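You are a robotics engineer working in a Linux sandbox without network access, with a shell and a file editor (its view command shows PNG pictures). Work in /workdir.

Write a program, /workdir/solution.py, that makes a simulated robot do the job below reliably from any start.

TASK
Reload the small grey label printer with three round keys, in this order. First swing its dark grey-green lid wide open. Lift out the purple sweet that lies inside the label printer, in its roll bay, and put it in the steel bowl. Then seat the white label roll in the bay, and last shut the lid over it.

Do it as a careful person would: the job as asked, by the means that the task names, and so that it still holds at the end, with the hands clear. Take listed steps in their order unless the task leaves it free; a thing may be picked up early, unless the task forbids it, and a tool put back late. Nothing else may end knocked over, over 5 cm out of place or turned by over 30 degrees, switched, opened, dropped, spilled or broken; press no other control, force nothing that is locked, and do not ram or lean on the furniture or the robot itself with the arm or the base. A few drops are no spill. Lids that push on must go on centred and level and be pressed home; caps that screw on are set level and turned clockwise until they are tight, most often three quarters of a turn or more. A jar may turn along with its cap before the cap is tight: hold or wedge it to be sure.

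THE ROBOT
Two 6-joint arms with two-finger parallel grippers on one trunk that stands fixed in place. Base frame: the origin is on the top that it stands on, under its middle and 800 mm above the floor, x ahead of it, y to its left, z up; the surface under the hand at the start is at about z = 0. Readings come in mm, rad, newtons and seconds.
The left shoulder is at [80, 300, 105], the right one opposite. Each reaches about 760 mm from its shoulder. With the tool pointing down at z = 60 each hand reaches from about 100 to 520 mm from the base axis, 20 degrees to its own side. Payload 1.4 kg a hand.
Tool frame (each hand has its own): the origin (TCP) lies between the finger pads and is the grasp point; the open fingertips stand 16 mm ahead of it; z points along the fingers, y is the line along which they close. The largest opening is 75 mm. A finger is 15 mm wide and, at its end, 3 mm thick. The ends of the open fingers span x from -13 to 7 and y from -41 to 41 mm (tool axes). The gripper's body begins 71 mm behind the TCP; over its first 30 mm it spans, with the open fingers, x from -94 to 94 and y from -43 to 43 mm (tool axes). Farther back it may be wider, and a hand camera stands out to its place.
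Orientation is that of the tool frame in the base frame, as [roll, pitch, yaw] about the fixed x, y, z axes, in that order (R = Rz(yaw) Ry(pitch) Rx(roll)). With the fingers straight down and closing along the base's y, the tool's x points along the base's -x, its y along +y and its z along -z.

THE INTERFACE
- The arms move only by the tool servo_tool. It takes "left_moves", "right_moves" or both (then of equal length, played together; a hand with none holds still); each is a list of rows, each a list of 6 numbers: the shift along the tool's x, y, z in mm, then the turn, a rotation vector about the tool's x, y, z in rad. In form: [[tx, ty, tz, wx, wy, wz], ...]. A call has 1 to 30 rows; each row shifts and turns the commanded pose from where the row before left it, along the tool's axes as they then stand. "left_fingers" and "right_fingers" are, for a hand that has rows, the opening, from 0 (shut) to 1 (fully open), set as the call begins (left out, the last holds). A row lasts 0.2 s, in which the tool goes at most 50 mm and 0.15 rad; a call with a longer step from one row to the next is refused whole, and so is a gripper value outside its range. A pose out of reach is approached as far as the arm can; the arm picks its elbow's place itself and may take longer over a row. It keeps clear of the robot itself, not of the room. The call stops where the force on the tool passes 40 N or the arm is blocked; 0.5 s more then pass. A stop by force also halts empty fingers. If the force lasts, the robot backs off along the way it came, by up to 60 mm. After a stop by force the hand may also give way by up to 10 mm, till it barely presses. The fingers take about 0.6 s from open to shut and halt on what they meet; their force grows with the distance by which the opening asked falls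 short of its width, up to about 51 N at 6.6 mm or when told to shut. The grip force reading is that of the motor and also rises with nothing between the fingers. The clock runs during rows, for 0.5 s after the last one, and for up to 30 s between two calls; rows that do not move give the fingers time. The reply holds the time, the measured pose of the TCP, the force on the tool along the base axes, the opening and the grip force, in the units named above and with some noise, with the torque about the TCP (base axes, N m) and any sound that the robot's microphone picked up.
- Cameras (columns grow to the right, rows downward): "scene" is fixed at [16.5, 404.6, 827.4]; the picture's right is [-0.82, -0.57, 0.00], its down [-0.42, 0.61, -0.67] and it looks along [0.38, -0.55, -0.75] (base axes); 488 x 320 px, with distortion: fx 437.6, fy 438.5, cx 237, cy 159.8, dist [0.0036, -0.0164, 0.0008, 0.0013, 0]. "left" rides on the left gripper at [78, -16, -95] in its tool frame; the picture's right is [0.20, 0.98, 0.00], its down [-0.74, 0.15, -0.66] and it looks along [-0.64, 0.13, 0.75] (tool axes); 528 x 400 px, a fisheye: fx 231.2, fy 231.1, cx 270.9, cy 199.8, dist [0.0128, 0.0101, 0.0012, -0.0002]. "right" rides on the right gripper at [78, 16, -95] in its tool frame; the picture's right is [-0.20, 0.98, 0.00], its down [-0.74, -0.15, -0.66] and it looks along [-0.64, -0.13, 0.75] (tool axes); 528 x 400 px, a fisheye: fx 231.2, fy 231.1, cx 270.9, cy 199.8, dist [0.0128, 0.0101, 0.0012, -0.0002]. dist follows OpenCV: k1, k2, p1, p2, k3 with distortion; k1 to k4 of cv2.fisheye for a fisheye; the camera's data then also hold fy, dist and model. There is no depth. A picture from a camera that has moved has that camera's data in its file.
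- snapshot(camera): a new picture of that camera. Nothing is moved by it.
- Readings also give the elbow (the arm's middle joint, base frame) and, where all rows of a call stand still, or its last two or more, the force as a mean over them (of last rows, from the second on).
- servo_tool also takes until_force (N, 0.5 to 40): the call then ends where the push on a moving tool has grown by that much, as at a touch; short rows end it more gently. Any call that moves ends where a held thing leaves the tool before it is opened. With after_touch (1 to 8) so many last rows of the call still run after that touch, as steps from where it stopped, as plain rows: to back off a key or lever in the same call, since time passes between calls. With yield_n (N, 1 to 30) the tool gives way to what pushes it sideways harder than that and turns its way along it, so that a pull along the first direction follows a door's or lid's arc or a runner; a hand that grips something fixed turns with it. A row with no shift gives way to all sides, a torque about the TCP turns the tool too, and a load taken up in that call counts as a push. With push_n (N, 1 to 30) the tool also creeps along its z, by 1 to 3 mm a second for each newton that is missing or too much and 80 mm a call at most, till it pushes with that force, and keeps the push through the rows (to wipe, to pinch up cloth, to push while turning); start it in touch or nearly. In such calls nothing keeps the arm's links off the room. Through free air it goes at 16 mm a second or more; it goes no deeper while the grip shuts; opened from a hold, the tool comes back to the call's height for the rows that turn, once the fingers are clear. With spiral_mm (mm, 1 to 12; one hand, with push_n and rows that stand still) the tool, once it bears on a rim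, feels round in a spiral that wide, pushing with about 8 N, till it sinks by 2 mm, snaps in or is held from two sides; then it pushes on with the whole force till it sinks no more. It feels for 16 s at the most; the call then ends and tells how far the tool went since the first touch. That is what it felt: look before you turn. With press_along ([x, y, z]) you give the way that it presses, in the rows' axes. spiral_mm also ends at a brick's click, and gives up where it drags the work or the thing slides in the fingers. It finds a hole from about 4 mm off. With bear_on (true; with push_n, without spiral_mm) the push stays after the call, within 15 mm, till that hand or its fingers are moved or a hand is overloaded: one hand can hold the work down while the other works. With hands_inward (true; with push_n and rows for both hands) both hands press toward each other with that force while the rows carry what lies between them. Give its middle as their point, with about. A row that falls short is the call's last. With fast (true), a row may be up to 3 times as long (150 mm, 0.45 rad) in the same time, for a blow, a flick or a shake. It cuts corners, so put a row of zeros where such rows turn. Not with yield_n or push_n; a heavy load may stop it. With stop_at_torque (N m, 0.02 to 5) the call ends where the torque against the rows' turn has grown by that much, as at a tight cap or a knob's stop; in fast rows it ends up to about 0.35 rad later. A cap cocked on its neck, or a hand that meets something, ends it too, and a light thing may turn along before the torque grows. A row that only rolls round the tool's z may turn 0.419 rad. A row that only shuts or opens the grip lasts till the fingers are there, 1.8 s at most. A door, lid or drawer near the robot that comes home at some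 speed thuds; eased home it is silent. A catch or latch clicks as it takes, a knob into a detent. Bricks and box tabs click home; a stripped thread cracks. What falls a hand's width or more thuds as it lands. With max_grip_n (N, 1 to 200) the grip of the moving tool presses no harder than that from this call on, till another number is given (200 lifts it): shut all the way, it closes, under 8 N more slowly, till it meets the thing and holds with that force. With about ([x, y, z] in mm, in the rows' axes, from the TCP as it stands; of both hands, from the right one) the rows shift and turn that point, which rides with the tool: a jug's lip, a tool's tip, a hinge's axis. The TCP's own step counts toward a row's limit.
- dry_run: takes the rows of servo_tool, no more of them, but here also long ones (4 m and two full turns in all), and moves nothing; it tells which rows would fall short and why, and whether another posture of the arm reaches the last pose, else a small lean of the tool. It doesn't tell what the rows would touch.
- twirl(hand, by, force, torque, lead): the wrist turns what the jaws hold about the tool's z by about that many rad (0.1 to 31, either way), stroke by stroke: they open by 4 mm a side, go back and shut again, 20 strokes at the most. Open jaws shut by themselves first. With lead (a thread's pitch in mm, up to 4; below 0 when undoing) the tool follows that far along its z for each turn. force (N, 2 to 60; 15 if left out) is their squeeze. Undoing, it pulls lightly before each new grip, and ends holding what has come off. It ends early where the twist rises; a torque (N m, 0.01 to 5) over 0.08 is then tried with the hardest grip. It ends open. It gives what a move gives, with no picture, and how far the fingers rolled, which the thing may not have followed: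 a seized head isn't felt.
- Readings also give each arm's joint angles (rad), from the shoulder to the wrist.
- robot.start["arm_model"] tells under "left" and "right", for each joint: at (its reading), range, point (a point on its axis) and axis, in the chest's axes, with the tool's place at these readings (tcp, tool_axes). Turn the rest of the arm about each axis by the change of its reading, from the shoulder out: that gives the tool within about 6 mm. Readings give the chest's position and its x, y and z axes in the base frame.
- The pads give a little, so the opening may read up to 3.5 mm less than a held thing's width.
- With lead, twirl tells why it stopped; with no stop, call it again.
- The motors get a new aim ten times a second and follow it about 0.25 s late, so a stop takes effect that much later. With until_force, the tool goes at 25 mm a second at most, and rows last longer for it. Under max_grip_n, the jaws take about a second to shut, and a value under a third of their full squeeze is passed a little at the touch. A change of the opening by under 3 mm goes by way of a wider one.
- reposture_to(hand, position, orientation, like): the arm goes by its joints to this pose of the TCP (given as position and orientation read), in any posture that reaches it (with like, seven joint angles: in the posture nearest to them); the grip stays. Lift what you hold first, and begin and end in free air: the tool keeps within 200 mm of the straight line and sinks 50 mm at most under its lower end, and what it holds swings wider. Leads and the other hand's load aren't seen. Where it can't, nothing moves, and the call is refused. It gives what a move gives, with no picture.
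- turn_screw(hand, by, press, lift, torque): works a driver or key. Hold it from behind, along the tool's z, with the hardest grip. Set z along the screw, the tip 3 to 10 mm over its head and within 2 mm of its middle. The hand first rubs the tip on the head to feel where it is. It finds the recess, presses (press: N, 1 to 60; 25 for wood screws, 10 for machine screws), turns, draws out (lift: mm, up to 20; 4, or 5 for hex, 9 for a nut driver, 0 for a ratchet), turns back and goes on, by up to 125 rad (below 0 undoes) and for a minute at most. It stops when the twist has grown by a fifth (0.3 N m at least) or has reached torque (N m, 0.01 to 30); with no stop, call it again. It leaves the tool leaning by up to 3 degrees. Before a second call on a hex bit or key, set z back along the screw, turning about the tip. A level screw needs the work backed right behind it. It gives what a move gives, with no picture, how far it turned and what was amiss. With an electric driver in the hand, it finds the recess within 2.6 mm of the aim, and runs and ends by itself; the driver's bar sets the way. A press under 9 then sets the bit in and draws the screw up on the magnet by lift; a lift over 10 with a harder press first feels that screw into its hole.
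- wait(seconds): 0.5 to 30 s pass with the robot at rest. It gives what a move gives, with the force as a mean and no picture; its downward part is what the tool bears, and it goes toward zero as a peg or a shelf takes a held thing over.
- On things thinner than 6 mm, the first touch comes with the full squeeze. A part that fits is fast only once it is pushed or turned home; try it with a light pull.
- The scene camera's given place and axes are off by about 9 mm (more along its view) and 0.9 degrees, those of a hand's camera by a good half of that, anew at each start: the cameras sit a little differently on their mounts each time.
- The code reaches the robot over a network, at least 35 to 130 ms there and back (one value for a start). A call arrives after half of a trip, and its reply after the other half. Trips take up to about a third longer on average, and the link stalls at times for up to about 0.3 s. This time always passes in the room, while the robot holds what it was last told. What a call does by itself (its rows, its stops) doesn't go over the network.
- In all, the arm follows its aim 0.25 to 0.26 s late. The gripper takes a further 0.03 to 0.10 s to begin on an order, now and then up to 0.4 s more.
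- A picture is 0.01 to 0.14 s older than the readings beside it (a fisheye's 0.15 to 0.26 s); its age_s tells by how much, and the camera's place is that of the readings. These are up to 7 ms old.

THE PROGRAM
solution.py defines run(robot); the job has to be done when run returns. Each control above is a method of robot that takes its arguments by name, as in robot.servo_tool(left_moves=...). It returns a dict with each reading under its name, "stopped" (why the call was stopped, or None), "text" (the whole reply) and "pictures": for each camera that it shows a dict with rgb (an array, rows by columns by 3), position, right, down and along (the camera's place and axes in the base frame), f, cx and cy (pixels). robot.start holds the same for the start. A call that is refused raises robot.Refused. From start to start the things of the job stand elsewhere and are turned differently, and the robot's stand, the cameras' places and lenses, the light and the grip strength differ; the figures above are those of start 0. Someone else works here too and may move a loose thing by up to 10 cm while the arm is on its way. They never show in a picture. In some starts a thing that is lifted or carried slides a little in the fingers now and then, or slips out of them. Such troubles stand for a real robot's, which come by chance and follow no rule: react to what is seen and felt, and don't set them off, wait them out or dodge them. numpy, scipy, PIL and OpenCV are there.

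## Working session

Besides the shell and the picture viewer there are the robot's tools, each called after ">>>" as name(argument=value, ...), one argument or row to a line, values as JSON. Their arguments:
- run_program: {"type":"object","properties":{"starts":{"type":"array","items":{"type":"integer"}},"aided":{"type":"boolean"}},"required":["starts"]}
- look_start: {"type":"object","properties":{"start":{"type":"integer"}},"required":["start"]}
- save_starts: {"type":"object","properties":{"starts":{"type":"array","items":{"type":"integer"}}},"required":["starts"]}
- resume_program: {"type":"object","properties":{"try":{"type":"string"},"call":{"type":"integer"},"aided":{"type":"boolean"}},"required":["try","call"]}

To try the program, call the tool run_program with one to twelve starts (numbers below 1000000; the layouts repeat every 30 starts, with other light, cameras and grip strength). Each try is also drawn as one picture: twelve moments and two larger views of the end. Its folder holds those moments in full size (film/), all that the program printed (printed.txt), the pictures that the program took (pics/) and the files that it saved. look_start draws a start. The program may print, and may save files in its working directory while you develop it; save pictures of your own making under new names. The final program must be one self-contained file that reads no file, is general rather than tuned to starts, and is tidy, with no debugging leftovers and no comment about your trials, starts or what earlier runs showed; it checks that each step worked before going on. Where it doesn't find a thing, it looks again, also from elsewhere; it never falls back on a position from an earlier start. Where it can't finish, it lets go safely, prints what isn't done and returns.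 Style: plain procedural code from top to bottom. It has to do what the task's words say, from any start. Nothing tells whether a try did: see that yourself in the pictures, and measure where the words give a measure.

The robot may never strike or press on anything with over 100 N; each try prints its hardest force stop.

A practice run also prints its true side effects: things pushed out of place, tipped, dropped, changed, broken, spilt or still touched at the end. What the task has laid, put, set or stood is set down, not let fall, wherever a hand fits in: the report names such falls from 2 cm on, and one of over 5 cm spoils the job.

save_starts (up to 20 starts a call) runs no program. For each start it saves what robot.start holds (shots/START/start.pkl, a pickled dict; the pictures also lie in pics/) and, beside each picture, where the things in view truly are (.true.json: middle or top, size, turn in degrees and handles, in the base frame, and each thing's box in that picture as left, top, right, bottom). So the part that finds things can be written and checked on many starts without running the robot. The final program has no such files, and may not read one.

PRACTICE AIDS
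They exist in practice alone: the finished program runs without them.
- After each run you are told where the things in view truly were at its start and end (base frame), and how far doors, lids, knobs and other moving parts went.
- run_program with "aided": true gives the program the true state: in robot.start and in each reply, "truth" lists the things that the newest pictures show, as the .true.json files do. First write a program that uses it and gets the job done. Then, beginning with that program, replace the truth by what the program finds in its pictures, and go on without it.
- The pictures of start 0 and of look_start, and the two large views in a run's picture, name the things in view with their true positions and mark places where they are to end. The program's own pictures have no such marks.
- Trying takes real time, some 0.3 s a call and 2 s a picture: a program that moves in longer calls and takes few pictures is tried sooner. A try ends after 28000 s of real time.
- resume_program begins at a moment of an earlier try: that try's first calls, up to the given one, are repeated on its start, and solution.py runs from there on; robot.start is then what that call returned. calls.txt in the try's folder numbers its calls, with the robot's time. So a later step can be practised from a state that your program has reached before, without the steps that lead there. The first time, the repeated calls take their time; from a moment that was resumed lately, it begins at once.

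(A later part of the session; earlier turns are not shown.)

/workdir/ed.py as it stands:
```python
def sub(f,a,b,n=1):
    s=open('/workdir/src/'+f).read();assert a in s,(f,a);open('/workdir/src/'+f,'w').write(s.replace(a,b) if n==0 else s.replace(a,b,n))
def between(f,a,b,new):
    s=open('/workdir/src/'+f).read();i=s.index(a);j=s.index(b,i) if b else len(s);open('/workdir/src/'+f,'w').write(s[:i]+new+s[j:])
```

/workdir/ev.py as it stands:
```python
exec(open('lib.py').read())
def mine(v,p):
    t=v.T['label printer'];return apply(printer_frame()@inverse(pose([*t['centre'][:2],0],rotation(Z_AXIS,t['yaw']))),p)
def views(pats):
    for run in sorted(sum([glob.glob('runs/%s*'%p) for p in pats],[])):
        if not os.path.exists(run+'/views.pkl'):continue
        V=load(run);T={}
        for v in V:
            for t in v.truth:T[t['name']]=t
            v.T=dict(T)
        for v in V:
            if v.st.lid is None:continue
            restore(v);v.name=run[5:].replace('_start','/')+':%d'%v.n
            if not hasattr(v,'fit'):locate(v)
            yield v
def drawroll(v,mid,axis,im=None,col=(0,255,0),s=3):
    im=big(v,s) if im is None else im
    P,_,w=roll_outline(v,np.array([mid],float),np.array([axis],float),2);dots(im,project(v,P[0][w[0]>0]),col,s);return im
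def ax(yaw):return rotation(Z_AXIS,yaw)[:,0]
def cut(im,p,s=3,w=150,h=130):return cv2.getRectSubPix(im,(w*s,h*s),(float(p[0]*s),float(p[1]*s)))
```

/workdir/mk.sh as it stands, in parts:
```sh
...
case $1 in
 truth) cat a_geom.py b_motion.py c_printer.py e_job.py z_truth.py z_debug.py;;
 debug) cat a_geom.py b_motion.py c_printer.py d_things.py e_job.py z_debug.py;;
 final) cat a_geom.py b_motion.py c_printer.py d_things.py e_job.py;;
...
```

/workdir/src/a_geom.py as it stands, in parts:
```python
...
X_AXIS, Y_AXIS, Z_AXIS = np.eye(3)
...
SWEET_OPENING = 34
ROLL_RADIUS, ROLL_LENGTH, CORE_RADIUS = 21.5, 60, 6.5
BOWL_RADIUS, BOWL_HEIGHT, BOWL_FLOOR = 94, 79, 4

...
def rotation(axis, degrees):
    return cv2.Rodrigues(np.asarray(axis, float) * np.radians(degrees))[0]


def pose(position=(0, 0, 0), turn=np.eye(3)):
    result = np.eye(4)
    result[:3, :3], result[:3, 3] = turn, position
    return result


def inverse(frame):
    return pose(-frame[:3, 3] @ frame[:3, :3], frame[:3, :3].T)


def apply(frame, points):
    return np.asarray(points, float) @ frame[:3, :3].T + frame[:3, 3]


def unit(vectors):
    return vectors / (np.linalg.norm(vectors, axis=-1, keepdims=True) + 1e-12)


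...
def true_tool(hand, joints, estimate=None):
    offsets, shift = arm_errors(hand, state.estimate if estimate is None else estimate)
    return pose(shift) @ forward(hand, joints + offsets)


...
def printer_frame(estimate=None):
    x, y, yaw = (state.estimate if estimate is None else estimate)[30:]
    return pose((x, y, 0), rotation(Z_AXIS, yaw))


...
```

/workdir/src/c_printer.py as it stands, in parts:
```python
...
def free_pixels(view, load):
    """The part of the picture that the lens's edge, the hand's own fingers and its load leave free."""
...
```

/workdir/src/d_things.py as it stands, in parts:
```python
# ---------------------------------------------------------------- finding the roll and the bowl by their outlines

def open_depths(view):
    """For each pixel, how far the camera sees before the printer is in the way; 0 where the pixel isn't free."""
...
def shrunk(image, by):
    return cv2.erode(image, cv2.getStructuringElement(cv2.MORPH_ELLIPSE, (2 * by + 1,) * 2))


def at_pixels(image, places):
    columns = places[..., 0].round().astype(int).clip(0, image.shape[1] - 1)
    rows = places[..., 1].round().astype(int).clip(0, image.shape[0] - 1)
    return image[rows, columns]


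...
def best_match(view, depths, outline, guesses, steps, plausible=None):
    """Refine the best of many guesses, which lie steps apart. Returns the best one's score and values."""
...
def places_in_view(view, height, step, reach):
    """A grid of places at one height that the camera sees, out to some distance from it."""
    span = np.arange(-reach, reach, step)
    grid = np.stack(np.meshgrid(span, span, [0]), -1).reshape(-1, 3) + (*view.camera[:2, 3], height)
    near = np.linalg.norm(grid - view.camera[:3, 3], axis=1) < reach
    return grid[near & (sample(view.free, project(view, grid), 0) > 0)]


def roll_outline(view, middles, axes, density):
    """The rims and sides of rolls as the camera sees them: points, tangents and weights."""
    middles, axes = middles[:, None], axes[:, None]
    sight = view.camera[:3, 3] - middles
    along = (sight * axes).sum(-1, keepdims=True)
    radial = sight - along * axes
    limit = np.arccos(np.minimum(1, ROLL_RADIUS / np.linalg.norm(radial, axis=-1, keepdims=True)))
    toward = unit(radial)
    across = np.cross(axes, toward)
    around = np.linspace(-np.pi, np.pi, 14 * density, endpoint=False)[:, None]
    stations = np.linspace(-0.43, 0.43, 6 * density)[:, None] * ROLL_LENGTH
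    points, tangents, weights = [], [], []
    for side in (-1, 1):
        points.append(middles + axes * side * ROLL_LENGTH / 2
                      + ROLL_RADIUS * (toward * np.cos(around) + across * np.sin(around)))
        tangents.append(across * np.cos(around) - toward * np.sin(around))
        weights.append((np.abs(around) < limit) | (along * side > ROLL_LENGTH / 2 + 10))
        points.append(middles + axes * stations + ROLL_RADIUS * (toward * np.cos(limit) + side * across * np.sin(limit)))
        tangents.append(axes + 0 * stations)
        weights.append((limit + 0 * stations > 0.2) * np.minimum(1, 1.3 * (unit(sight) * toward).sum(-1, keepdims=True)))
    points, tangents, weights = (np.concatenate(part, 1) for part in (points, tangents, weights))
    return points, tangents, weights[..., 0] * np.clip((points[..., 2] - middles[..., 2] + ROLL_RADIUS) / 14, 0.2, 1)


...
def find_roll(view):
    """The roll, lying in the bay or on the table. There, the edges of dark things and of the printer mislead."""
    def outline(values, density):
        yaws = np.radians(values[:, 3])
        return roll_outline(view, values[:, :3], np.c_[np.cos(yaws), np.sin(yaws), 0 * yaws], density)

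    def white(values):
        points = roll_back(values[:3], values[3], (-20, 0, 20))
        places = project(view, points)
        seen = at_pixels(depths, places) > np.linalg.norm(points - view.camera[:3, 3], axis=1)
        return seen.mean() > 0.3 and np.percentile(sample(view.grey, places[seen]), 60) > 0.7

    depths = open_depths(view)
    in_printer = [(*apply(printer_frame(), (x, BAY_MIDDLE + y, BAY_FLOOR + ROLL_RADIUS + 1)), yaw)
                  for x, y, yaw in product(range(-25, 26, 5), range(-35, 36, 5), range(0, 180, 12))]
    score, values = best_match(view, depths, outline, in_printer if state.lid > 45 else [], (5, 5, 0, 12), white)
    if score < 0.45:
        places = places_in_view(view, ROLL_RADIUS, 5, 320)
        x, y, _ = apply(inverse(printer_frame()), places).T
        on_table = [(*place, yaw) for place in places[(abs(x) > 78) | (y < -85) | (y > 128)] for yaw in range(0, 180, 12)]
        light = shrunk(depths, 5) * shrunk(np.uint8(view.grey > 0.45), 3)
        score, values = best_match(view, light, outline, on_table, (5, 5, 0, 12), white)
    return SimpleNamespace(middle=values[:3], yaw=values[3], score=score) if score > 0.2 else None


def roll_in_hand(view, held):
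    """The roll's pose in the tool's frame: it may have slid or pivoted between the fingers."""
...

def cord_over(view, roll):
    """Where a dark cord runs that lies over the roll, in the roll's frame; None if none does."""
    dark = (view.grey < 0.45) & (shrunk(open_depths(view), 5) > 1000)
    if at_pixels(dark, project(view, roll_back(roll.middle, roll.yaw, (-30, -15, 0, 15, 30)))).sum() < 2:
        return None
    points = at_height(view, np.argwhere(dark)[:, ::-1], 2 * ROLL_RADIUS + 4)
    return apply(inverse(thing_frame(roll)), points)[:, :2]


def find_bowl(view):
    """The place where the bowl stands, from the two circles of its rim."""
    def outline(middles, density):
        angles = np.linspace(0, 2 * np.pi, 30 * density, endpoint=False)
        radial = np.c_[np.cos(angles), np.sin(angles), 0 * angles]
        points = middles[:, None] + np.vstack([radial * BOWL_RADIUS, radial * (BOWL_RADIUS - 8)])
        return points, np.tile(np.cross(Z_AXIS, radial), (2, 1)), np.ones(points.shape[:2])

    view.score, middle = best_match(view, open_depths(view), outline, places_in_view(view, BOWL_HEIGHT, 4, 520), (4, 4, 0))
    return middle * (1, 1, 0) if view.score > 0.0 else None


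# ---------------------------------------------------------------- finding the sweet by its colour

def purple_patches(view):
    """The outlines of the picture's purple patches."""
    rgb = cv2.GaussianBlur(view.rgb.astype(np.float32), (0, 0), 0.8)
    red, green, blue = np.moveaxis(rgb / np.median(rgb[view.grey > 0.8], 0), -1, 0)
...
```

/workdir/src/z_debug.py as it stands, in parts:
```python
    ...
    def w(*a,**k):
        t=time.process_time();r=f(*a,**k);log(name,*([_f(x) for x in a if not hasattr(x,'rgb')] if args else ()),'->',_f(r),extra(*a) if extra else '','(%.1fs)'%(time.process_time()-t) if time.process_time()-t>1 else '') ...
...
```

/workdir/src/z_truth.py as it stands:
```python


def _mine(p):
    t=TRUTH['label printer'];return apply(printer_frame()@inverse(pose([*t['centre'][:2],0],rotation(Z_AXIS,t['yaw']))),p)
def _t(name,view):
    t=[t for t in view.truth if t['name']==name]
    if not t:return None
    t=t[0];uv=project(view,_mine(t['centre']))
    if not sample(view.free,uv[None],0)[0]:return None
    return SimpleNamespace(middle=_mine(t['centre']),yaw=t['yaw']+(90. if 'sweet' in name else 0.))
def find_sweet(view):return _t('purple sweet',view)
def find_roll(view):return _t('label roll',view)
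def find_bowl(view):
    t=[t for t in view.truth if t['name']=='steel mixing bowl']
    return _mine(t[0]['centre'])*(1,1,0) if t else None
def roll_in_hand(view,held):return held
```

View /workdir/m.png

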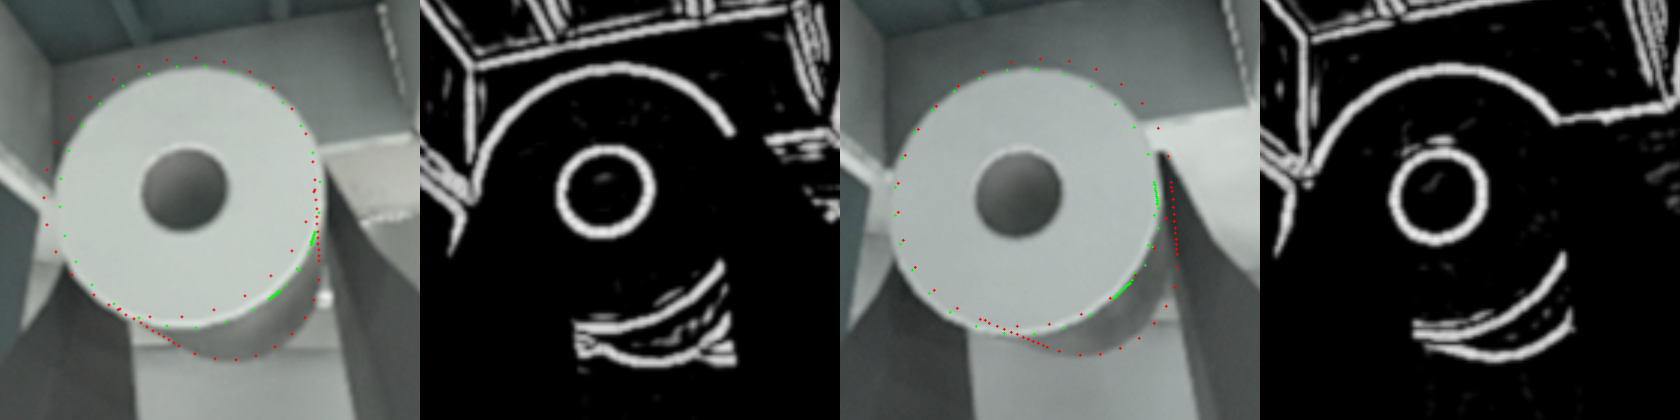

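```bash
cd /workdir && cat > t7.py <<'E'
exec(open('ed.py').read())
sub('d_things.py','''        weights.append((limit + 0 * stations > 0.2) * np.minimum(1, 1.3 * (unit(sight) * toward).sum(-1, keepdims=True)))''',
'''        weights.append(np.clip(2 * slant - 0.3, 0, 1) + 0 * stations)''')
sub('d_things.py','''    across = np.cross(axes, toward)
''','''    across = np.cross(axes, toward)
    slant = np.sin(limit) * (unit(sight) * toward).sum(-1, keepdims=True)
''')
between('d_things.py','    def outline(values, density):\n        x, z, pitch','def cord_over','''    def outline(values, density):
        pitch = np.radians(values[:, 3])
        axes = np.c_[np.cos(pitch), 0 * pitch, np.sin(pitch)] @ tool[:3, :3].T
        return roll_outline(view, apply(tool, values[:, :3]), axes, density)

    guesses = list(product(range(-24, 25, 3), [0], range(-9, 25, 3), range(-60, 61, 6)))
    score, values = best_match(view, free_pixels(view, []) * 1e4, outline, guesses, (3, 1, 3, 6))
    view.score = score
    return pose(values[:3] * (1, 0, 1), rotation(Y_AXIS, -values[3])) if score > 0.3 else held


''')
between('d_things.py','def find_bowl','# ------','''def find_bowl(view):
    """The place where the bowl stands, from the two circles of its rim."""
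    def outline(middles, density):
        angles = np.linspace(0, 2 * np.pi, 30 * density, endpoint=False)
        radial = np.c_[np.cos(angles), np.sin(angles), 0 * angles]
        points = middles[:, None] + np.vstack([radial * BOWL_RADIUS, radial * BOWL_MOUTH])
        return points, np.tile(np.cross(Z_AXIS, radial), (2, 1)), np.ones(points.shape[:2])

    places = np.vstack([places_in_view(view, BOWL_HEIGHT + rise, 5, 480) for rise in (-3, 3)])
    x, y, _ = apply(inverse(printer_frame()), places).T
    places = places[((abs(x) > 140) | (abs(y) > 180)) & (unit(view.camera[:3, 3] - places)[:, 2] > 0.3)]
    score, middle = best_match(view, light_depths(view), outline, places, (5, 5, 3))
    view.score = score
    return middle - (0, 0, BOWL_HEIGHT) if score > 0.0 else None


''')
sub('d_things.py','''def at_pixels''','''def light_depths(view):
    """The same without the edges of the printer and of dark things, which would mislead."""
    return shrunk(open_depths(view), 5) * shrunk(np.uint8(view.grey > 0.4), 3)


def at_pixels''')
sub('d_things.py','''        light = shrunk(depths, 5) * shrunk(np.uint8(view.grey > 0.45), 3)
        score, values = best_match(view, light,''','''        score, values = best_match(view, light_depths(view),''')
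sub('d_things.py',' There, the edges of dark things and of the printer mislead.','')
sub('a_geom.py','ROLL_RADIUS, ROLL_LENGTH, CORE_RADIUS = 21.5, 60, 6.5','ROLL_RADIUS, ROLL_LENGTH = 21.3, 60')
sub('a_geom.py','BOWL_RADIUS, BOWL_HEIGHT, BOWL_FLOOR = 94, 79, 4','BOWL_RADIUS, BOWL_MOUTH, BOWL_HEIGHT, BOWL_FLOOR = 95, 83.5, 79, 4')
E
python3 t7.py; cat > t7.py <<'E'
exec(open('ev.py').read())
for v in views(['010','011','012']):
    if sys.argv[1]=='s':
        if v.by[-1]=='put_in_bay' and '44' not in v.name:
            t=v.T['label roll'];h=roll_in_hand(v,np.eye(4));T=true_tool(v.hand,v.joints);w=T@h
            print(v.name,'inhand %.2f'%v.score,h[:3,3],apply(inverse(T),mine(v,t['centre'])).round(),'slope %.0f'%np.degrees(w[2,0]))
        if v.by[-2:] in(['seat_roll','pick_up'],['locate_roll','search']) or v.by[-1]=='seat_roll':
            r=find_roll(v);t=v.T['label roll'];c=r and cord_over(v,r)
            print(v.name,v.by[-1][:4],r and '%.2f %.0f'%(r.score,np.linalg.norm(r.middle-mine(v,t['centre']))),'' if c is None else 'CORD')
    else:
        want=v.by[-1]=='put_in_bowl' or v.by[-2]=='locate_bowl'
        if want or v.n%4==0:
            b=find_bowl(v);t=v.T['steel mixing bowl'];e=(b-mine(v,t['centre'])*(1,1,0)) if b is not None else [99,99]
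            ok=np.abs(e).max()<20
            if want or ok or v.score>.2:print(v.name,v.by[-1][:4],'%.2f'%v.score,np.round(e).astype(int).tolist())
E
export OMP_NUM_THREADS=1; (python3 t7.py b > o1.txt &) ; python3 t7.py s > o2.txt; sleep 40; paste o1.txt o2.txt
```

```text
010/0:4 sear 0.39 [-7, 5, 0]	010/0:14 sear 0.59 1 
010/0:12 put_ 0.43 [4, 0, -4]	010/0:15 pick 0.58 1 
010/0:16 put_ 0.21 [-10, 35, -4]	010/0:16 inhand 0.56 [1.6 0.  1.4] [2. 2. 3.] slope 1
011/11:4 sear 0.36 [-10, 2, 0]	010/0:17 seat 0.74 2 
011/11:12 put_ 0.38 [3, -1, -4]	011/11:14 sear 0.45 3 
011/11:16 sear 0.23 [-138, -471, -6]	011/11:15 pick 0.64 2 
011/11:20 swin 0.32 [57, -307, 0]	011/11:16 sear 0.56 3 
011/16:6 sear 0.44 [-3, 8, -1]	011/11:17 pick 0.63 2 
011/20:4 sear 0.53 [-6, 3, 3]	011/11:18 inhand 0.53 [2.  0.  4.7] [1. 2. 6.] slope -1
011/20:12 sear 0.34 [21, 2, -7]	011/11:19 seat 0.74 1 
011/20:14 put_ 0.47 [-4, 4, 0]	011/20:16 sear 0.64 2 
011/20:16 sear 0.24 [12, -520, -6]	011/20:17 pick 0.55 2 
011/20:20 swin 0.40 [-9, -9, 3]	011/20:18 inhand 0.44 [-0.7 -0.   5.5] [ 2. -1.  5.] slope 1
011/6:4 sear 0.36 [2, 0, 1]	011/20:19 seat 0.67 2 
011/6:12 put_ 0.42 [1, 1, -1]	011/6:14 sear 0.52 4 
011/6:16 put_ 0.22 [-173, -419, -6]	011/6:15 pick 0.42 7 
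012/34:4 sear 0.42 [-8, 7, 1]	011/6:16 inhand 0.38 [-3.7  0.   7. ] [-2.  3.  6.] slope 2
012/34:8 look 0.35 [67, -235, 8]	011/6:17 seat 0.73 2 
012/34:13 put_ 0.42 [-4, 3, -2]	012/34:15 sear 0.37 3 
012/34:20 look 0.37 [61, -321, 7]	012/34:16 pick 0.53 5 
012/38:4 sear 0.41 [-8, 5, 4]	012/34:17 inhand 0.56 [ 0.5 -0.   3.6] [ 2. -1.  4.] slope -1
012/38:8 look 0.36 [99, -321, 8]	012/34:18 seat 0.78 2 
012/38:12 put_ 0.47 [-5, 3, 0]	012/38:14 sear 0.30 379 
012/38:16 pick 0.20 [-646, -464, -1]	012/38:15 sear 0.60 1 
012/38:20 pick 0.23 [-636, -471, -2]	012/38:16 pick 0.62 2 
012/38:24 look 0.34 [105, -220, 6]	012/38:17 sear 0.52 3 
012/44:4 sear 0.59 [-6, 0, 4]	012/38:18 pick 0.52 2 
012/44:8 look 0.32 [200, -370, 7]	012/38:19 sear 0.45 4 
012/44:12 put_ 0.48 [-6, 1, -1]	012/38:20 pick 0.59 3 
012/44:16 put_ 0.26 [69, -501, -4]	012/38:21 inhand 0.55 [-1.3 -0.   4.8] [-0. -1.  6.] slope 1
012/44:20 put_ 0.25 [68, -500, -5]	012/38:22 seat 0.76 1 
012/49:4 sear 0.41 [-8, 8, 2]	012/44:14 sear 0.29 189 
012/49:8 look 0.21 [-74, -473, -7]	012/44:15 pick 0.49 1 CORD
012/49:12 put_ 0.44 [-5, 5, -2]	012/49:14 sear 0.49 4 
012/49:16 put_ 0.32 [80, -434, -1]	012/49:15 pick 0.52 7 
012/49:20 chec 0.34 [86, -447, -2]	012/49:16 inhand 0.54 [ 2.4 -0.   3.9] [3. 3. 4.] slope -0
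012/53:4 sear 0.31 [-10, 4, 0]	012/49:17 seat 0.74 1 
012/53:8 look 0.33 [61, -313, 8]	012/53:14 sear 0.53 6 
012/53:12 put_ 0.44 [3, 3, -6]	012/53:15 pick 0.59 6 
012/53:16 put_ 0.24 [-161, -393, -1]	012/53:16 inhand 0.44 [-5.1 -0.   5.9] [-1.  0.  7.] slope 1
012/53:20 chec 0.23 [-160, -399, -2]	012/53:17 seat 0.53 5 
012/59:4 sear 0.57 [1, 1, 2]	012/59:14 sear 0.40 1 CORD
012/59:8 look 0.38 [187, -372, 6]	012/59:15 sear 0.27 423 
012/59:12 put_ 0.43 [1, 2, 0]	012/59:16 pick 0.49 1 CORD
012/59:20 chec 0.41 [-3, -25, 7]	012/59:17 inhand 0.36 [ 2.5  0.  15.3] [-9. 10. 13.] slope 21
	012/59:18 inhand 0.35 [ 0.5  0.  13. ] [-0.  0.  7.] slope 14
	012/59:19 seat 0.65 2 
```

```bash
cd /workdir && ls && wc -l src/*.py && cat mk.sh && cat src/a_geom.py
```

```text
D.pkl
V.pkl
__pycache__
ba.py
ba2.py
crop.py
dev
ed.py
ev.py
evroll.py
lg.sh
lib.py
m.png
m0.png
m1.png
m2.png
mk.sh
mont.py
o1.txt
o2.txt
pics
reg.py
reg2.py
runs
shots
solution.py
src
start0
summ.py
t.py
t2.py
t3.py
t4.py
t5.py
t6.py
t7.py
z.png
z.py
z2.png
  294 src/a_geom.py
  150 src/b_motion.py
  299 src/c_printer.py
  214 src/d_things.py
  446 src/e_job.py
   37 src/z_debug.py
   16 src/z_truth.py
 1456 total
#!/bin/bash
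cd /workdir/src
case $1 in
 truth) cat a_geom.py b_motion.py c_printer.py e_job.py z_truth.py z_debug.py;;
 debug) cat a_geom.py b_motion.py c_printer.py d_things.py e_job.py z_debug.py;;
 final) cat a_geom.py b_motion.py c_printer.py d_things.py e_job.py;;
esac > ../solution.py
python3 -m py_compile ../solution.py
"""Reload the label printer: lid open, sweet into the bowl, roll into the bay, lid shut.

Lengths are in mm, angles in degrees and joint angles in rad. A pose is a 4 x 4 matrix.
The printer's frame stands on the table under its middle, with y toward the hinge and z up.
The printer also serves as the target on which the arms and their cameras are calibrated.
"""
from functools import cache
from itertools import product
from types import SimpleNamespace

import cv2
import numpy as np
from scipy.ndimage import map_coordinates
from scipy.spatial.transform import Rotation

HANDS = ("left", "right")
SIDE = {"left": 1, "right": -1}
JOINTS = [0, 1, 3, 4, 5, 6]
X_AXIS, Y_AXIS, Z_AXIS = np.eye(3)
FULL_OPENING = 75
TIP = 16

HINGE = np.array([0, 111, 89.0])
LID_TOP = 95.4
LID_WIDE = 103
FIN_Y = 1.4
BAY_FLOOR = 39
BAY_MIDDLE = 50
SWEET_LENGTH, SWEET_WIDTH, SWEET_HEIGHT = 46, 24, 12
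SWEET_OPENING = 34
ROLL_RADIUS, ROLL_LENGTH = 21.3, 60
BOWL_RADIUS, BOWL_MOUTH, BOWL_HEIGHT, BOWL_FLOOR = 95, 83.5, 79, 4

state = SimpleNamespace()


class Stuck(Exception):
    """A step can't be finished."""


# ---------------------------------------------------------------- geometry

def rotation(axis, degrees):
    return cv2.Rodrigues(np.asarray(axis, float) * np.radians(degrees))[0]


def pose(position=(0, 0, 0), turn=np.eye(3)):
    result = np.eye(4)
    result[:3, :3], result[:3, 3] = turn, position
    return result


def inverse(frame):
    return pose(-frame[:3, 3] @ frame[:3, :3], frame[:3, :3].T)


def apply(frame, points):
    return np.asarray(points, float) @ frame[:3, :3].T + frame[:3, 3]


def unit(vectors):
    return vectors / (np.linalg.norm(vectors, axis=-1, keepdims=True) + 1e-12)


def gap(goal, start):
    """Shift and rotation vector from one pose to another."""
    turn = cv2.Rodrigues(goal[:3, :3] @ start[:3, :3].T)[0].ravel()
    return np.r_[goal[:3, 3] - start[:3, 3], np.degrees(turn)]


def nudge(frame, change):
    return pose(frame[:3, 3] + change[:3], rotation(change[3:6], 1) @ frame[:3, :3])


def backed(tool, distance, rise=0):
    """The tool's pose drawn back along its fingers, and raised."""
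    return pose((0, 0, rise)) @ tool @ pose((0, 0, -distance))


def pointing(yaw, tilt, lean=0):
    """Fingers down, then tipped by tilt toward the heading yaw and leaning sideways."""
    return rotation(Z_AXIS, yaw) @ rotation(X_AXIS, lean) @ rotation(Y_AXIS, 180 - tilt)


def heading(vector):
    return np.degrees(np.arctan2(vector[1], vector[0]))


def wrapped(degrees, period=360):
    return (degrees + period / 2) % period - period / 2


def lid_frame(angle):
    return pose(HINGE, rotation(X_AXIS, -angle)) @ pose(-HINGE)


def slopes(function, values):
    """A function's value and its Jacobian."""
    here = function(values)
    steps = np.eye(len(values)) * 1e-3
    return here, np.array([function(values + step) - here for step in steps]).T / 1e-3


# ---------------------------------------------------------------- arms and their calibration

# The estimate holds, for each arm: 6 joint offsets, the camera's shift and turn on its mount
# and a shift of the whole arm; and at its end the printer's x, y and yaw.
ARM_PART = {"left": slice(0, 15), "right": slice(15, 30)}
ARM_DOUBT = [1.2] * 3 + [4] * 3 + [5] * 3 + [0.4] * 3 + [4] * 3
MOUNT = {"left": pose((78, -16, -95), rotation((-34.35, -28.0, 74.75), 1)),
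         "right": pose((78, 16, -95), rotation((-29.5, -36.25, 96.85), 1))}
# The outline, in x and z, of the air over the counter in which the wrists may move.
FREE_AIR = np.float32([(-600, -100), (725, -100), (725, 220), (535, 405), (490, 405), (490, 545), (385, 545),
                       (385, 1000), (-600, 1000)])


def arm_model(start, hand):
    model = start["arm_model"][hand]
    chest = pose(start["chest position"], np.array(start["chest axes"]).T)
    return SimpleNamespace(
        at=np.array(model["at"])[JOINTS],
        limits=np.array(model["range"])[JOINTS],
        points=apply(chest, model["point"])[JOINTS],
        axes=unit(np.array(model["axis"])[JOINTS] @ chest[:3, :3].T),
        home=chest @ pose(model["tcp"], Rotation.from_matrix(np.array(model["tool_axes"]).T).as_matrix()))


def links(hand, joints):
    arm = state.arms[hand]
    frames = [np.eye(4)]
    for point, axis, angle in zip(arm.points, arm.axes, joints - arm.at):
        turn = cv2.Rodrigues(axis * angle)[0]
        frames.append(frames[-1] @ pose(point - turn @ point, turn))
    return np.array(frames[1:])


def forward(hand, joints):
    return links(hand, joints)[-1] @ state.arms[hand].home


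def solve(hand, goal, seed):
    """Joint angles for a pose of the ideal arm, or None."""
    arm = state.arms[hand]
    joints = np.array(seed, float)
    for _ in range(25):
        frames = links(hand, joints)
        tool = frames[-1] @ arm.home
        miss = gap(goal, tool) * np.repeat([1 / 200, np.pi / 180], 3)
        if np.linalg.norm(miss) < 2e-4:
            return joints
        axes = np.einsum("nij,nj->ni", frames[:, :3, :3], arm.axes)
        points = np.einsum("nij,nj->ni", frames[:, :3, :3], arm.points) + frames[:, :3, 3]
        jacobian = np.vstack([np.cross(axes, tool[:3, 3] - points).T / 200, axes.T])
        step = np.linalg.solve(jacobian.T @ jacobian + 1e-3 * np.eye(6), jacobian.T @ miss)
        joints += step * min(1, 0.5 / np.abs(step).max())
    return None


def arm_errors(hand, estimate):
    arm, part = state.arms[hand], estimate[ARM_PART[hand]]
    offsets = np.radians(part[:6])
    return offsets, part[12:] + arm.home[:3, 3] - forward(hand, arm.at + offsets)[:3, 3]


def true_tool(hand, joints, estimate=None):
    offsets, shift = arm_errors(hand, state.estimate if estimate is None else estimate)
    return pose(shift) @ forward(hand, joints + offsets)


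def true_mount(hand, estimate):
    return nudge(MOUNT[hand], estimate[ARM_PART[hand]][6:12])


def printer_frame(estimate=None):
    x, y, yaw = (state.estimate if estimate is None else estimate)[30:]
    return pose((x, y, 0), rotation(Z_AXIS, yaw))


def bearing(hand, point):
    """The heading from the arm's foot to a point."""
    return heading(point - state.arms[hand].points[0])


def joints_for(hand, goal, seed=None):
    """The joint readings at which the tool truly has this pose, and their room to the limits."""
    arm = state.arms[hand]
    offsets, shift = arm_errors(hand, state.estimate)
    if seed is None:
        seed = arm.at.copy()
        seed[0] += np.radians(bearing(hand, goal[:3, 3])) * arm.axes[0, 2]
    joints = solve(hand, pose(-shift) @ goal, seed + offsets)
    if joints is None:
        return seed, -1
    joints -= offsets
    return joints, min(np.min(joints - arm.limits[:, 0]), np.min(arm.limits[:, 1] - joints))


def wrist_room(hand, joints):
    """How far the wrist's motors stay from the things of the job, the wall and the shelves on it."""
    arm, frames = state.arms[hand], links(hand, joints)
    outward = arm.axes[4] * np.sign(arm.axes[4] @ (arm.points[4] - arm.points[3]))
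    motors = apply(frames[3], [arm.points[3], arm.points[4] + 25 * outward])
    return min(room(motors), *(cv2.pointPolygonTest(FREE_AIR, (x, z), True) for x, _, z in motors.tolist())) - 45


def reach_margin(hand, poses):
    joints, least = None, np.inf
    for goal in poses:
        joints, margin = joints_for(hand, goal, joints)
        least = min(least, margin if wrist_room(hand, joints) > 3 else -1)
        if least < 0:
            break
    return least


def absorb(miss, noise, limit=np.inf):
    """Kalman update toward miss(estimate) = 0; refused where it is too unlikely."""
    estimate = state.estimate
    for _ in range(3):
        value, jacobian = slopes(miss, estimate)
        value = value + jacobian @ (state.estimate - estimate)
        weight = np.linalg.inv(jacobian @ state.doubt @ jacobian.T + noise)
        gain = state.doubt @ jacobian.T @ weight
        estimate = state.estimate - gain @ value
    if value @ weight @ value > limit:
        return False
    doubt = state.doubt - gain @ jacobian @ state.doubt
    state.estimate, state.doubt = estimate, (doubt + doubt.T) / 2
    return True


def doubt_printer(shift, turn):
    state.doubt[30:, 30:] += np.diag([shift, shift, turn]) ** 2


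# ---------------------------------------------------------------- shapes and room between them

# The printer's boxes: low corner, high corner, and whether they are dark (0) or light (1).
CASE = [((-61, -65.7, 0), (61, 110, 42.1), 0),
        ((-59.8, -66.2, 42.1), (59.8, -6.4, 88), 1),
        ((55.2, -6.4, 42.1), (59.8, 111, 88), 1),
        ((-59.8, -6.4, 42.1), (-55.2, 111, 88), 1),
        ((-55.2, 106.3, 42.1), (55.2, 111, 88), 1),
        ((-40.2, -111.5, 35.3), (40.2, -65.7, 37.2), 0)]
LID = ((-59.4, -2.8, 89.75), (59.4, 109.2, LID_TOP), 0)
FIN = ((-27, -3.5, LID_TOP), (27, 6.5, 113), np.nan)
KEYS = ((-50, -55, 88), (50, -32, 91), np.nan)
RIBS = [((-46, y, BAY_FLOOR), (46, y + 4, 47)) for y in (27, 69)]
BOWL_WALL = np.array([(r, np.interp(r, (45, 68, 85, 96), (2, 18, 48, 80))) for r in range(0, 97, 4)])


def printer_boxes(lid, fixed=()):
    return ([(*box, np.eye(4)) for box in CASE] + [(*box, lid_frame(lid)) for box in (LID, FIN)]
            + [(*box, np.eye(4)) for box in fixed])


def hand_points(hand, opening):
    """Points on the outside of the gripper and its camera, in the tool's frame."""
    fingers = [(x, side * (opening / 2 + thickness), z)
               for z, low, high, thickness in ((8, -11, 8, 4), (0, -17, 8, 5), (-10, -25, 9, 7), (-20, -33, 9, 10),
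                                               (-30, -42, 10, 14), (-43, -60, 10, 20), (-52, -92, 10, 24))
               for x in np.linspace(low, high, 6) for side in (-1, 1)]
    plate = product(np.linspace(-94, 10, 9), np.linspace(-45, 45, 7), (-55, -70, -85))
    motor = [(-44 + 31 * np.cos(angle), 31 * np.sin(angle), z)
             for angle in np.arange(10) * np.pi / 5 for z in range(-200, -90, 20)]
    y = MOUNT[hand][1, 3]
    camera = [(88 + dx, y + dy, -108 + dz) for dx, dz in ((20, 0), (-20, 0), (0, 20), (0, -20)) for dy in (-16, 0, 16)]
    bracket = [(x, y / 2, -115) for x in range(0, 70, 12)]
    return np.array([*fingers, *plate, *motor, *camera, *bracket], float)


def box_room(points, low, high):
    outside = np.maximum(low - points, points - high)
    return (np.linalg.norm(np.maximum(outside, 0), axis=1) + np.minimum(outside.max(1), 0)).min()


def room(points):
    """The least distance from these points to the table, the printer and the bowl."""
    least = points[:, 2].min()
    if state.lid is not None:
        local = apply(inverse(printer_frame()), points)
        for low, high, _, frame in printer_boxes(state.lid, [KEYS])[1:]:
            least = min(least, box_room(apply(inverse(frame), local), low, high))
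    if state.bowl is not None:
        section = np.c_[np.linalg.norm(points[:, :2] - state.bowl[:2], axis=1), points[:, 2]]
        least = min(least, np.linalg.norm(section[:, None] - BOWL_WALL, axis=2).min())
    return least


def hand_room(hand, poses, opening):
    points = hand_points(hand, opening)
    return room(np.vstack([apply(tool, points) for tool in poses]))
```

```bash
cd /workdir && cat src/b_motion.py && cat src/z_debug.py
```

```text
# ---------------------------------------------------------------- moving

def read_tool(hand):
    angles = state.reply[hand + "_orientation"]
    return pose(state.reply[hand + "_position"], Rotation.from_euler("xyz", angles).as_matrix())


def read_joints(hand):
    joints = np.array(state.reply[hand + "_joint angles"])[JOINTS]
    exact = solve(hand, read_tool(hand), joints)
    return joints if exact is None else exact


def tool_now(hand):
    return true_tool(hand, read_joints(hand))


def width(hand):
    return state.reply[hand + "_gripper_width"]


def rows_through(start, poses, step, turn):
    rows = []
    for goal in poses:
        change = gap(goal, start)
        count = int(max(np.linalg.norm(change[:3]) / step, np.linalg.norm(change[3:]) / turn)) + 1
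        for _ in range(count):
            axes = start[:3, :3]
            rows.append([*(change[:3] @ axes / count), *np.radians(change[3:] @ axes / count)])
            start = nudge(start, change / count)
    return np.array(rows).tolist()


def play(hand, poses, step=40, turn=8, **options):
    """Command these poses, as the readings have them. False if the arm didn't get through."""
    rows = rows_through(state.command[hand], poses, step, turn)
    for first in range(0, len(rows), 30):
        state.reply = state.robot.servo_tool(**{hand + "_moves": rows[first:first + 30]}, **options)
        if state.reply["stopped"] or "out of reach" in state.reply["text"]:
            state.command[hand], state.lead[hand] = read_tool(hand), np.zeros(6)
            return False
    state.command[hand] = poses[-1]
    return True


def set_fingers(hand, opening, force=200):
    rows = 2 if opening else 6
    return play(hand, [state.command[hand]] * rows, max_grip_n=force, **{hand + "_fingers": opening / FULL_OPENING})


def slide(hand, poses, step=15, turn=5):
    """Take the tool on straight lines through these true poses."""
    joints, commands = read_joints(hand), []
    for goal in poses:
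        joints, margin = joints_for(hand, goal, joints)
        if margin < -0.5:
            return False
        commands.append(nudge(forward(hand, joints), state.lead[hand]))
    return play(hand, commands, step, turn)


def settle(hand, goal, tolerance=1.0, tries=3, most=15):
    """Let the command lead by as much as the soft joints trail it; a larger miss means a touch."""
    for _ in range(tries):
        miss = gap(goal, tool_now(hand))
        if not tolerance < np.linalg.norm(miss[:3]) < most:
            break
        state.lead[hand] = np.clip(state.lead[hand] + miss * np.repeat([0.8, 0.5], 3), -8, 8)
        slide(hand, [goal])
    return np.linalg.norm(gap(goal, tool_now(hand))[:3]) < tolerance + 3


def rest_pose(hand):
    foot = state.arms[hand].points[0]
    return pose((foot[0] + 270, foot[1] - 15 * SIDE[hand], 200), pointing(0, 22))


def joint_path(corners):
    path = []
    for start, end in zip(corners, corners[1:]):
        count = int(np.abs(end - start).max() / 0.085) + 1
        if np.abs(end - start).max() > 1e-6:
            path += [start + (end - start) * share for share in np.arange(1, count + 1) / count]
    return path or [corners[-1]]


def detours(hand, joints):
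    """Postures near this one: as it is, lifted by the shoulder, and drawn in toward the arm's foot."""
    lifted = [joints - (0, lift, 0, 0, 0, 0) for lift in (0, 0.15, 0.3, 0.45)]
    tool = true_tool(hand, joints)
    inward = rotation(Z_AXIS, bearing(hand, tool[:3, 3])) @ (-1, 0, 0.15)
    drawn = [joints_for(hand, pose(inward * distance) @ tool, joints) for distance in (80, 160)]
    return lifted + [posture for posture, margin in drawn if margin > 0.02]


def route(hand, goal):
    """The shortest of some ways in joint space that keeps the hand and its load clear of things."""
    start, (end, margin) = read_joints(hand), joints_for(hand, goal)
    if margin < 0.02 or wrist_room(hand, end) < 0:
        return None
    points = np.vstack([hand_points(hand, width(hand)), state.load[hand]])

    @cache
    def rooms(*joints):
        return np.array([room(apply(true_tool(hand, np.array(joints)), points)), wrist_room(hand, np.array(joints))])

    rest = joints_for(hand, rest_pose(hand))[0]
    corners = [[start, first, *between, last, end]
               for first, between, last in product(detours(hand, start), ([], [rest]), detours(hand, end))]
    paths = sorted(map(joint_path, corners), key=len)
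    for wanted in (25, 10):
        needed = np.min([(wanted, 0), rooms(*start) - 3, rooms(*end) - 3], 0)
        for path in paths:
            if all((rooms(*joints) > needed).all() for joints in path):
                return path
    return None


def passes(hand, poses):
    """Whether the robot would get through these poses without meeting itself."""
    poses = poses[::-1][::len(poses) // 25 + 1][::-1]
    rows = rows_through(state.command[hand], poses, 1000, 170)
    return "fall short" not in state.robot.dry_run(**{hand + "_moves": rows})["text"]


def travel(hand, goal, then=(), step=40):
    """Go to a pose through free air, provided that the poses to follow can be reached too."""
    path = route(hand, goal)
    if path is None:
        return False
    poses = [forward(hand, joints) for joints in path]
    if not passes(hand, poses + [forward(hand, joints_for(hand, later)[0]) for later in then]):
        return False
    state.lead[hand] = np.zeros(6)
    return play(hand, poses + poses[-1:], step)


def park(hand):
    return travel(hand, rest_pose(hand))


def face(hand, point, distance, turn=0, lean=0, tilts=(20, 30, 10, 40, 0, 50)):
    """Point the fingers at a place from some distance, which brings it into the camera's view."""
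    for extra, tilt in product((0, 30), tilts):
        goal = backed(pose(point, pointing(bearing(hand, point) + turn, tilt, lean)), distance + extra)
        if reach_margin(hand, [goal]) > 0.05 and hand_room(hand, [goal], width(hand)) > 20 and travel(hand, goal):
            return True
    return False




import pickle,time,sys,traceback
np.set_printoptions(precision=1,suppress=True,linewidth=200)
TRUTH={};VIEWS=[];LOGF=open('log.txt','w')
def log(*a):print(*a,file=LOGF,flush=True)
def _note(r):
    for t in r.get('truth',[]):TRUTH[t['name']]=t
def _f(r):
    if isinstance(r,SimpleNamespace):return ' '.join('%s=%s'%(k,np.round(v,1)) for k,v in vars(r).items() if np.size(v)<4 and not isinstance(v,(str,SimpleNamespace)))
    if isinstance(r,np.ndarray) and r.shape==(4,4):return 'P%s z%s'%(r[:3,3],(r[:3,2]*100).round())
    if isinstance(r,list):return '[%d %s]'%(len(r),_f(r[-1]) if r and isinstance(r[-1],np.ndarray) else '')
    if callable(r):return r.__name__
    return str(np.round(r,1)) if isinstance(r,(float,np.ndarray)) else str(r)[:100]
def take_view(hand):
    r=state.robot.snapshot(camera=hand);_note(r);v=make_view(hand,r['pictures'][hand]);v.truth=r.get('truth',[])
    v.by=[f.name for f in traceback.extract_stack()[-8:-1] if f.name!='w'];v.n=len(VIEWS);v.clock=state.reply['clock'];v.load=len(state.load[hand])
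    v.st=SimpleNamespace(lid=state.lid,bowl=state.bowl,seated=state.seated,estimate=state.estimate.copy(),doubt=state.doubt.copy())
    VIEWS.append(v);log('  view',v.n,hand,v.by[-3:],'t',v.clock,'lid true',TRUTH.get('lid of the label printer',{}).get('now'));return v
def _wrap(name,extra=None,args=True):
    f=globals()[name]
    def w(*a,**k):
        t=time.process_time();r=f(*a,**k);log(name,*([_f(x) for x in a if not hasattr(x,'rgb')] if args else ()),'->',_f(r),extra(*a) if extra else '','(%.1fs)'%(time.process_time()-t) if time.process_time()-t>1 else '');return r
    w.__name__=name;globals()[name]=w
def _mv(hand,*a):
    r=state.reply;ex=[l for l in r['text'].split('\n') if not l.startswith(('clock','left_','right_','chest','stops so')) and 'allow a turn' not in l]
    return 't%.1f e%s F%s w%.1f/%.0f %s'%(r['clock'],gap(read_tool(hand),nudge(state.command[hand],-state.lead[hand])),np.round(r[hand+'_ft_force']),width(hand),r[hand+'_finger_force'],ex or '')
for _n in('slide','settle','travel','set_fingers'):_wrap(_n,_mv)
_wrap('see_printer',lambda v,*a:'%.2f n%d lid %.1f (%.2f n%d) %s'%(v.fit.share,v.fit.count,v.fit.lid,v.fit.lid_share,v.fit.lid_count,state.estimate[30:]) if hasattr(v,'fit') else '',False)
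for _n in('plan_swing','find_sweet','find_bowl','find_roll','roll_in_hand','go_to_best','pick_up'):_wrap(_n,None,False)
_run=run
def run(robot):
    _note(robot.start)
    try:_run(robot)
    except Exception:log(traceback.format_exc());print(traceback.format_exc()[-600:])
    log(state.estimate[:30].reshape(2,15))
    pickle.dump((state.arms,state.estimate,[{k:x for k,x in vars(v).items() if k not in('grey','free')} for v in VIEWS]),open('views.pkl','wb'))
```

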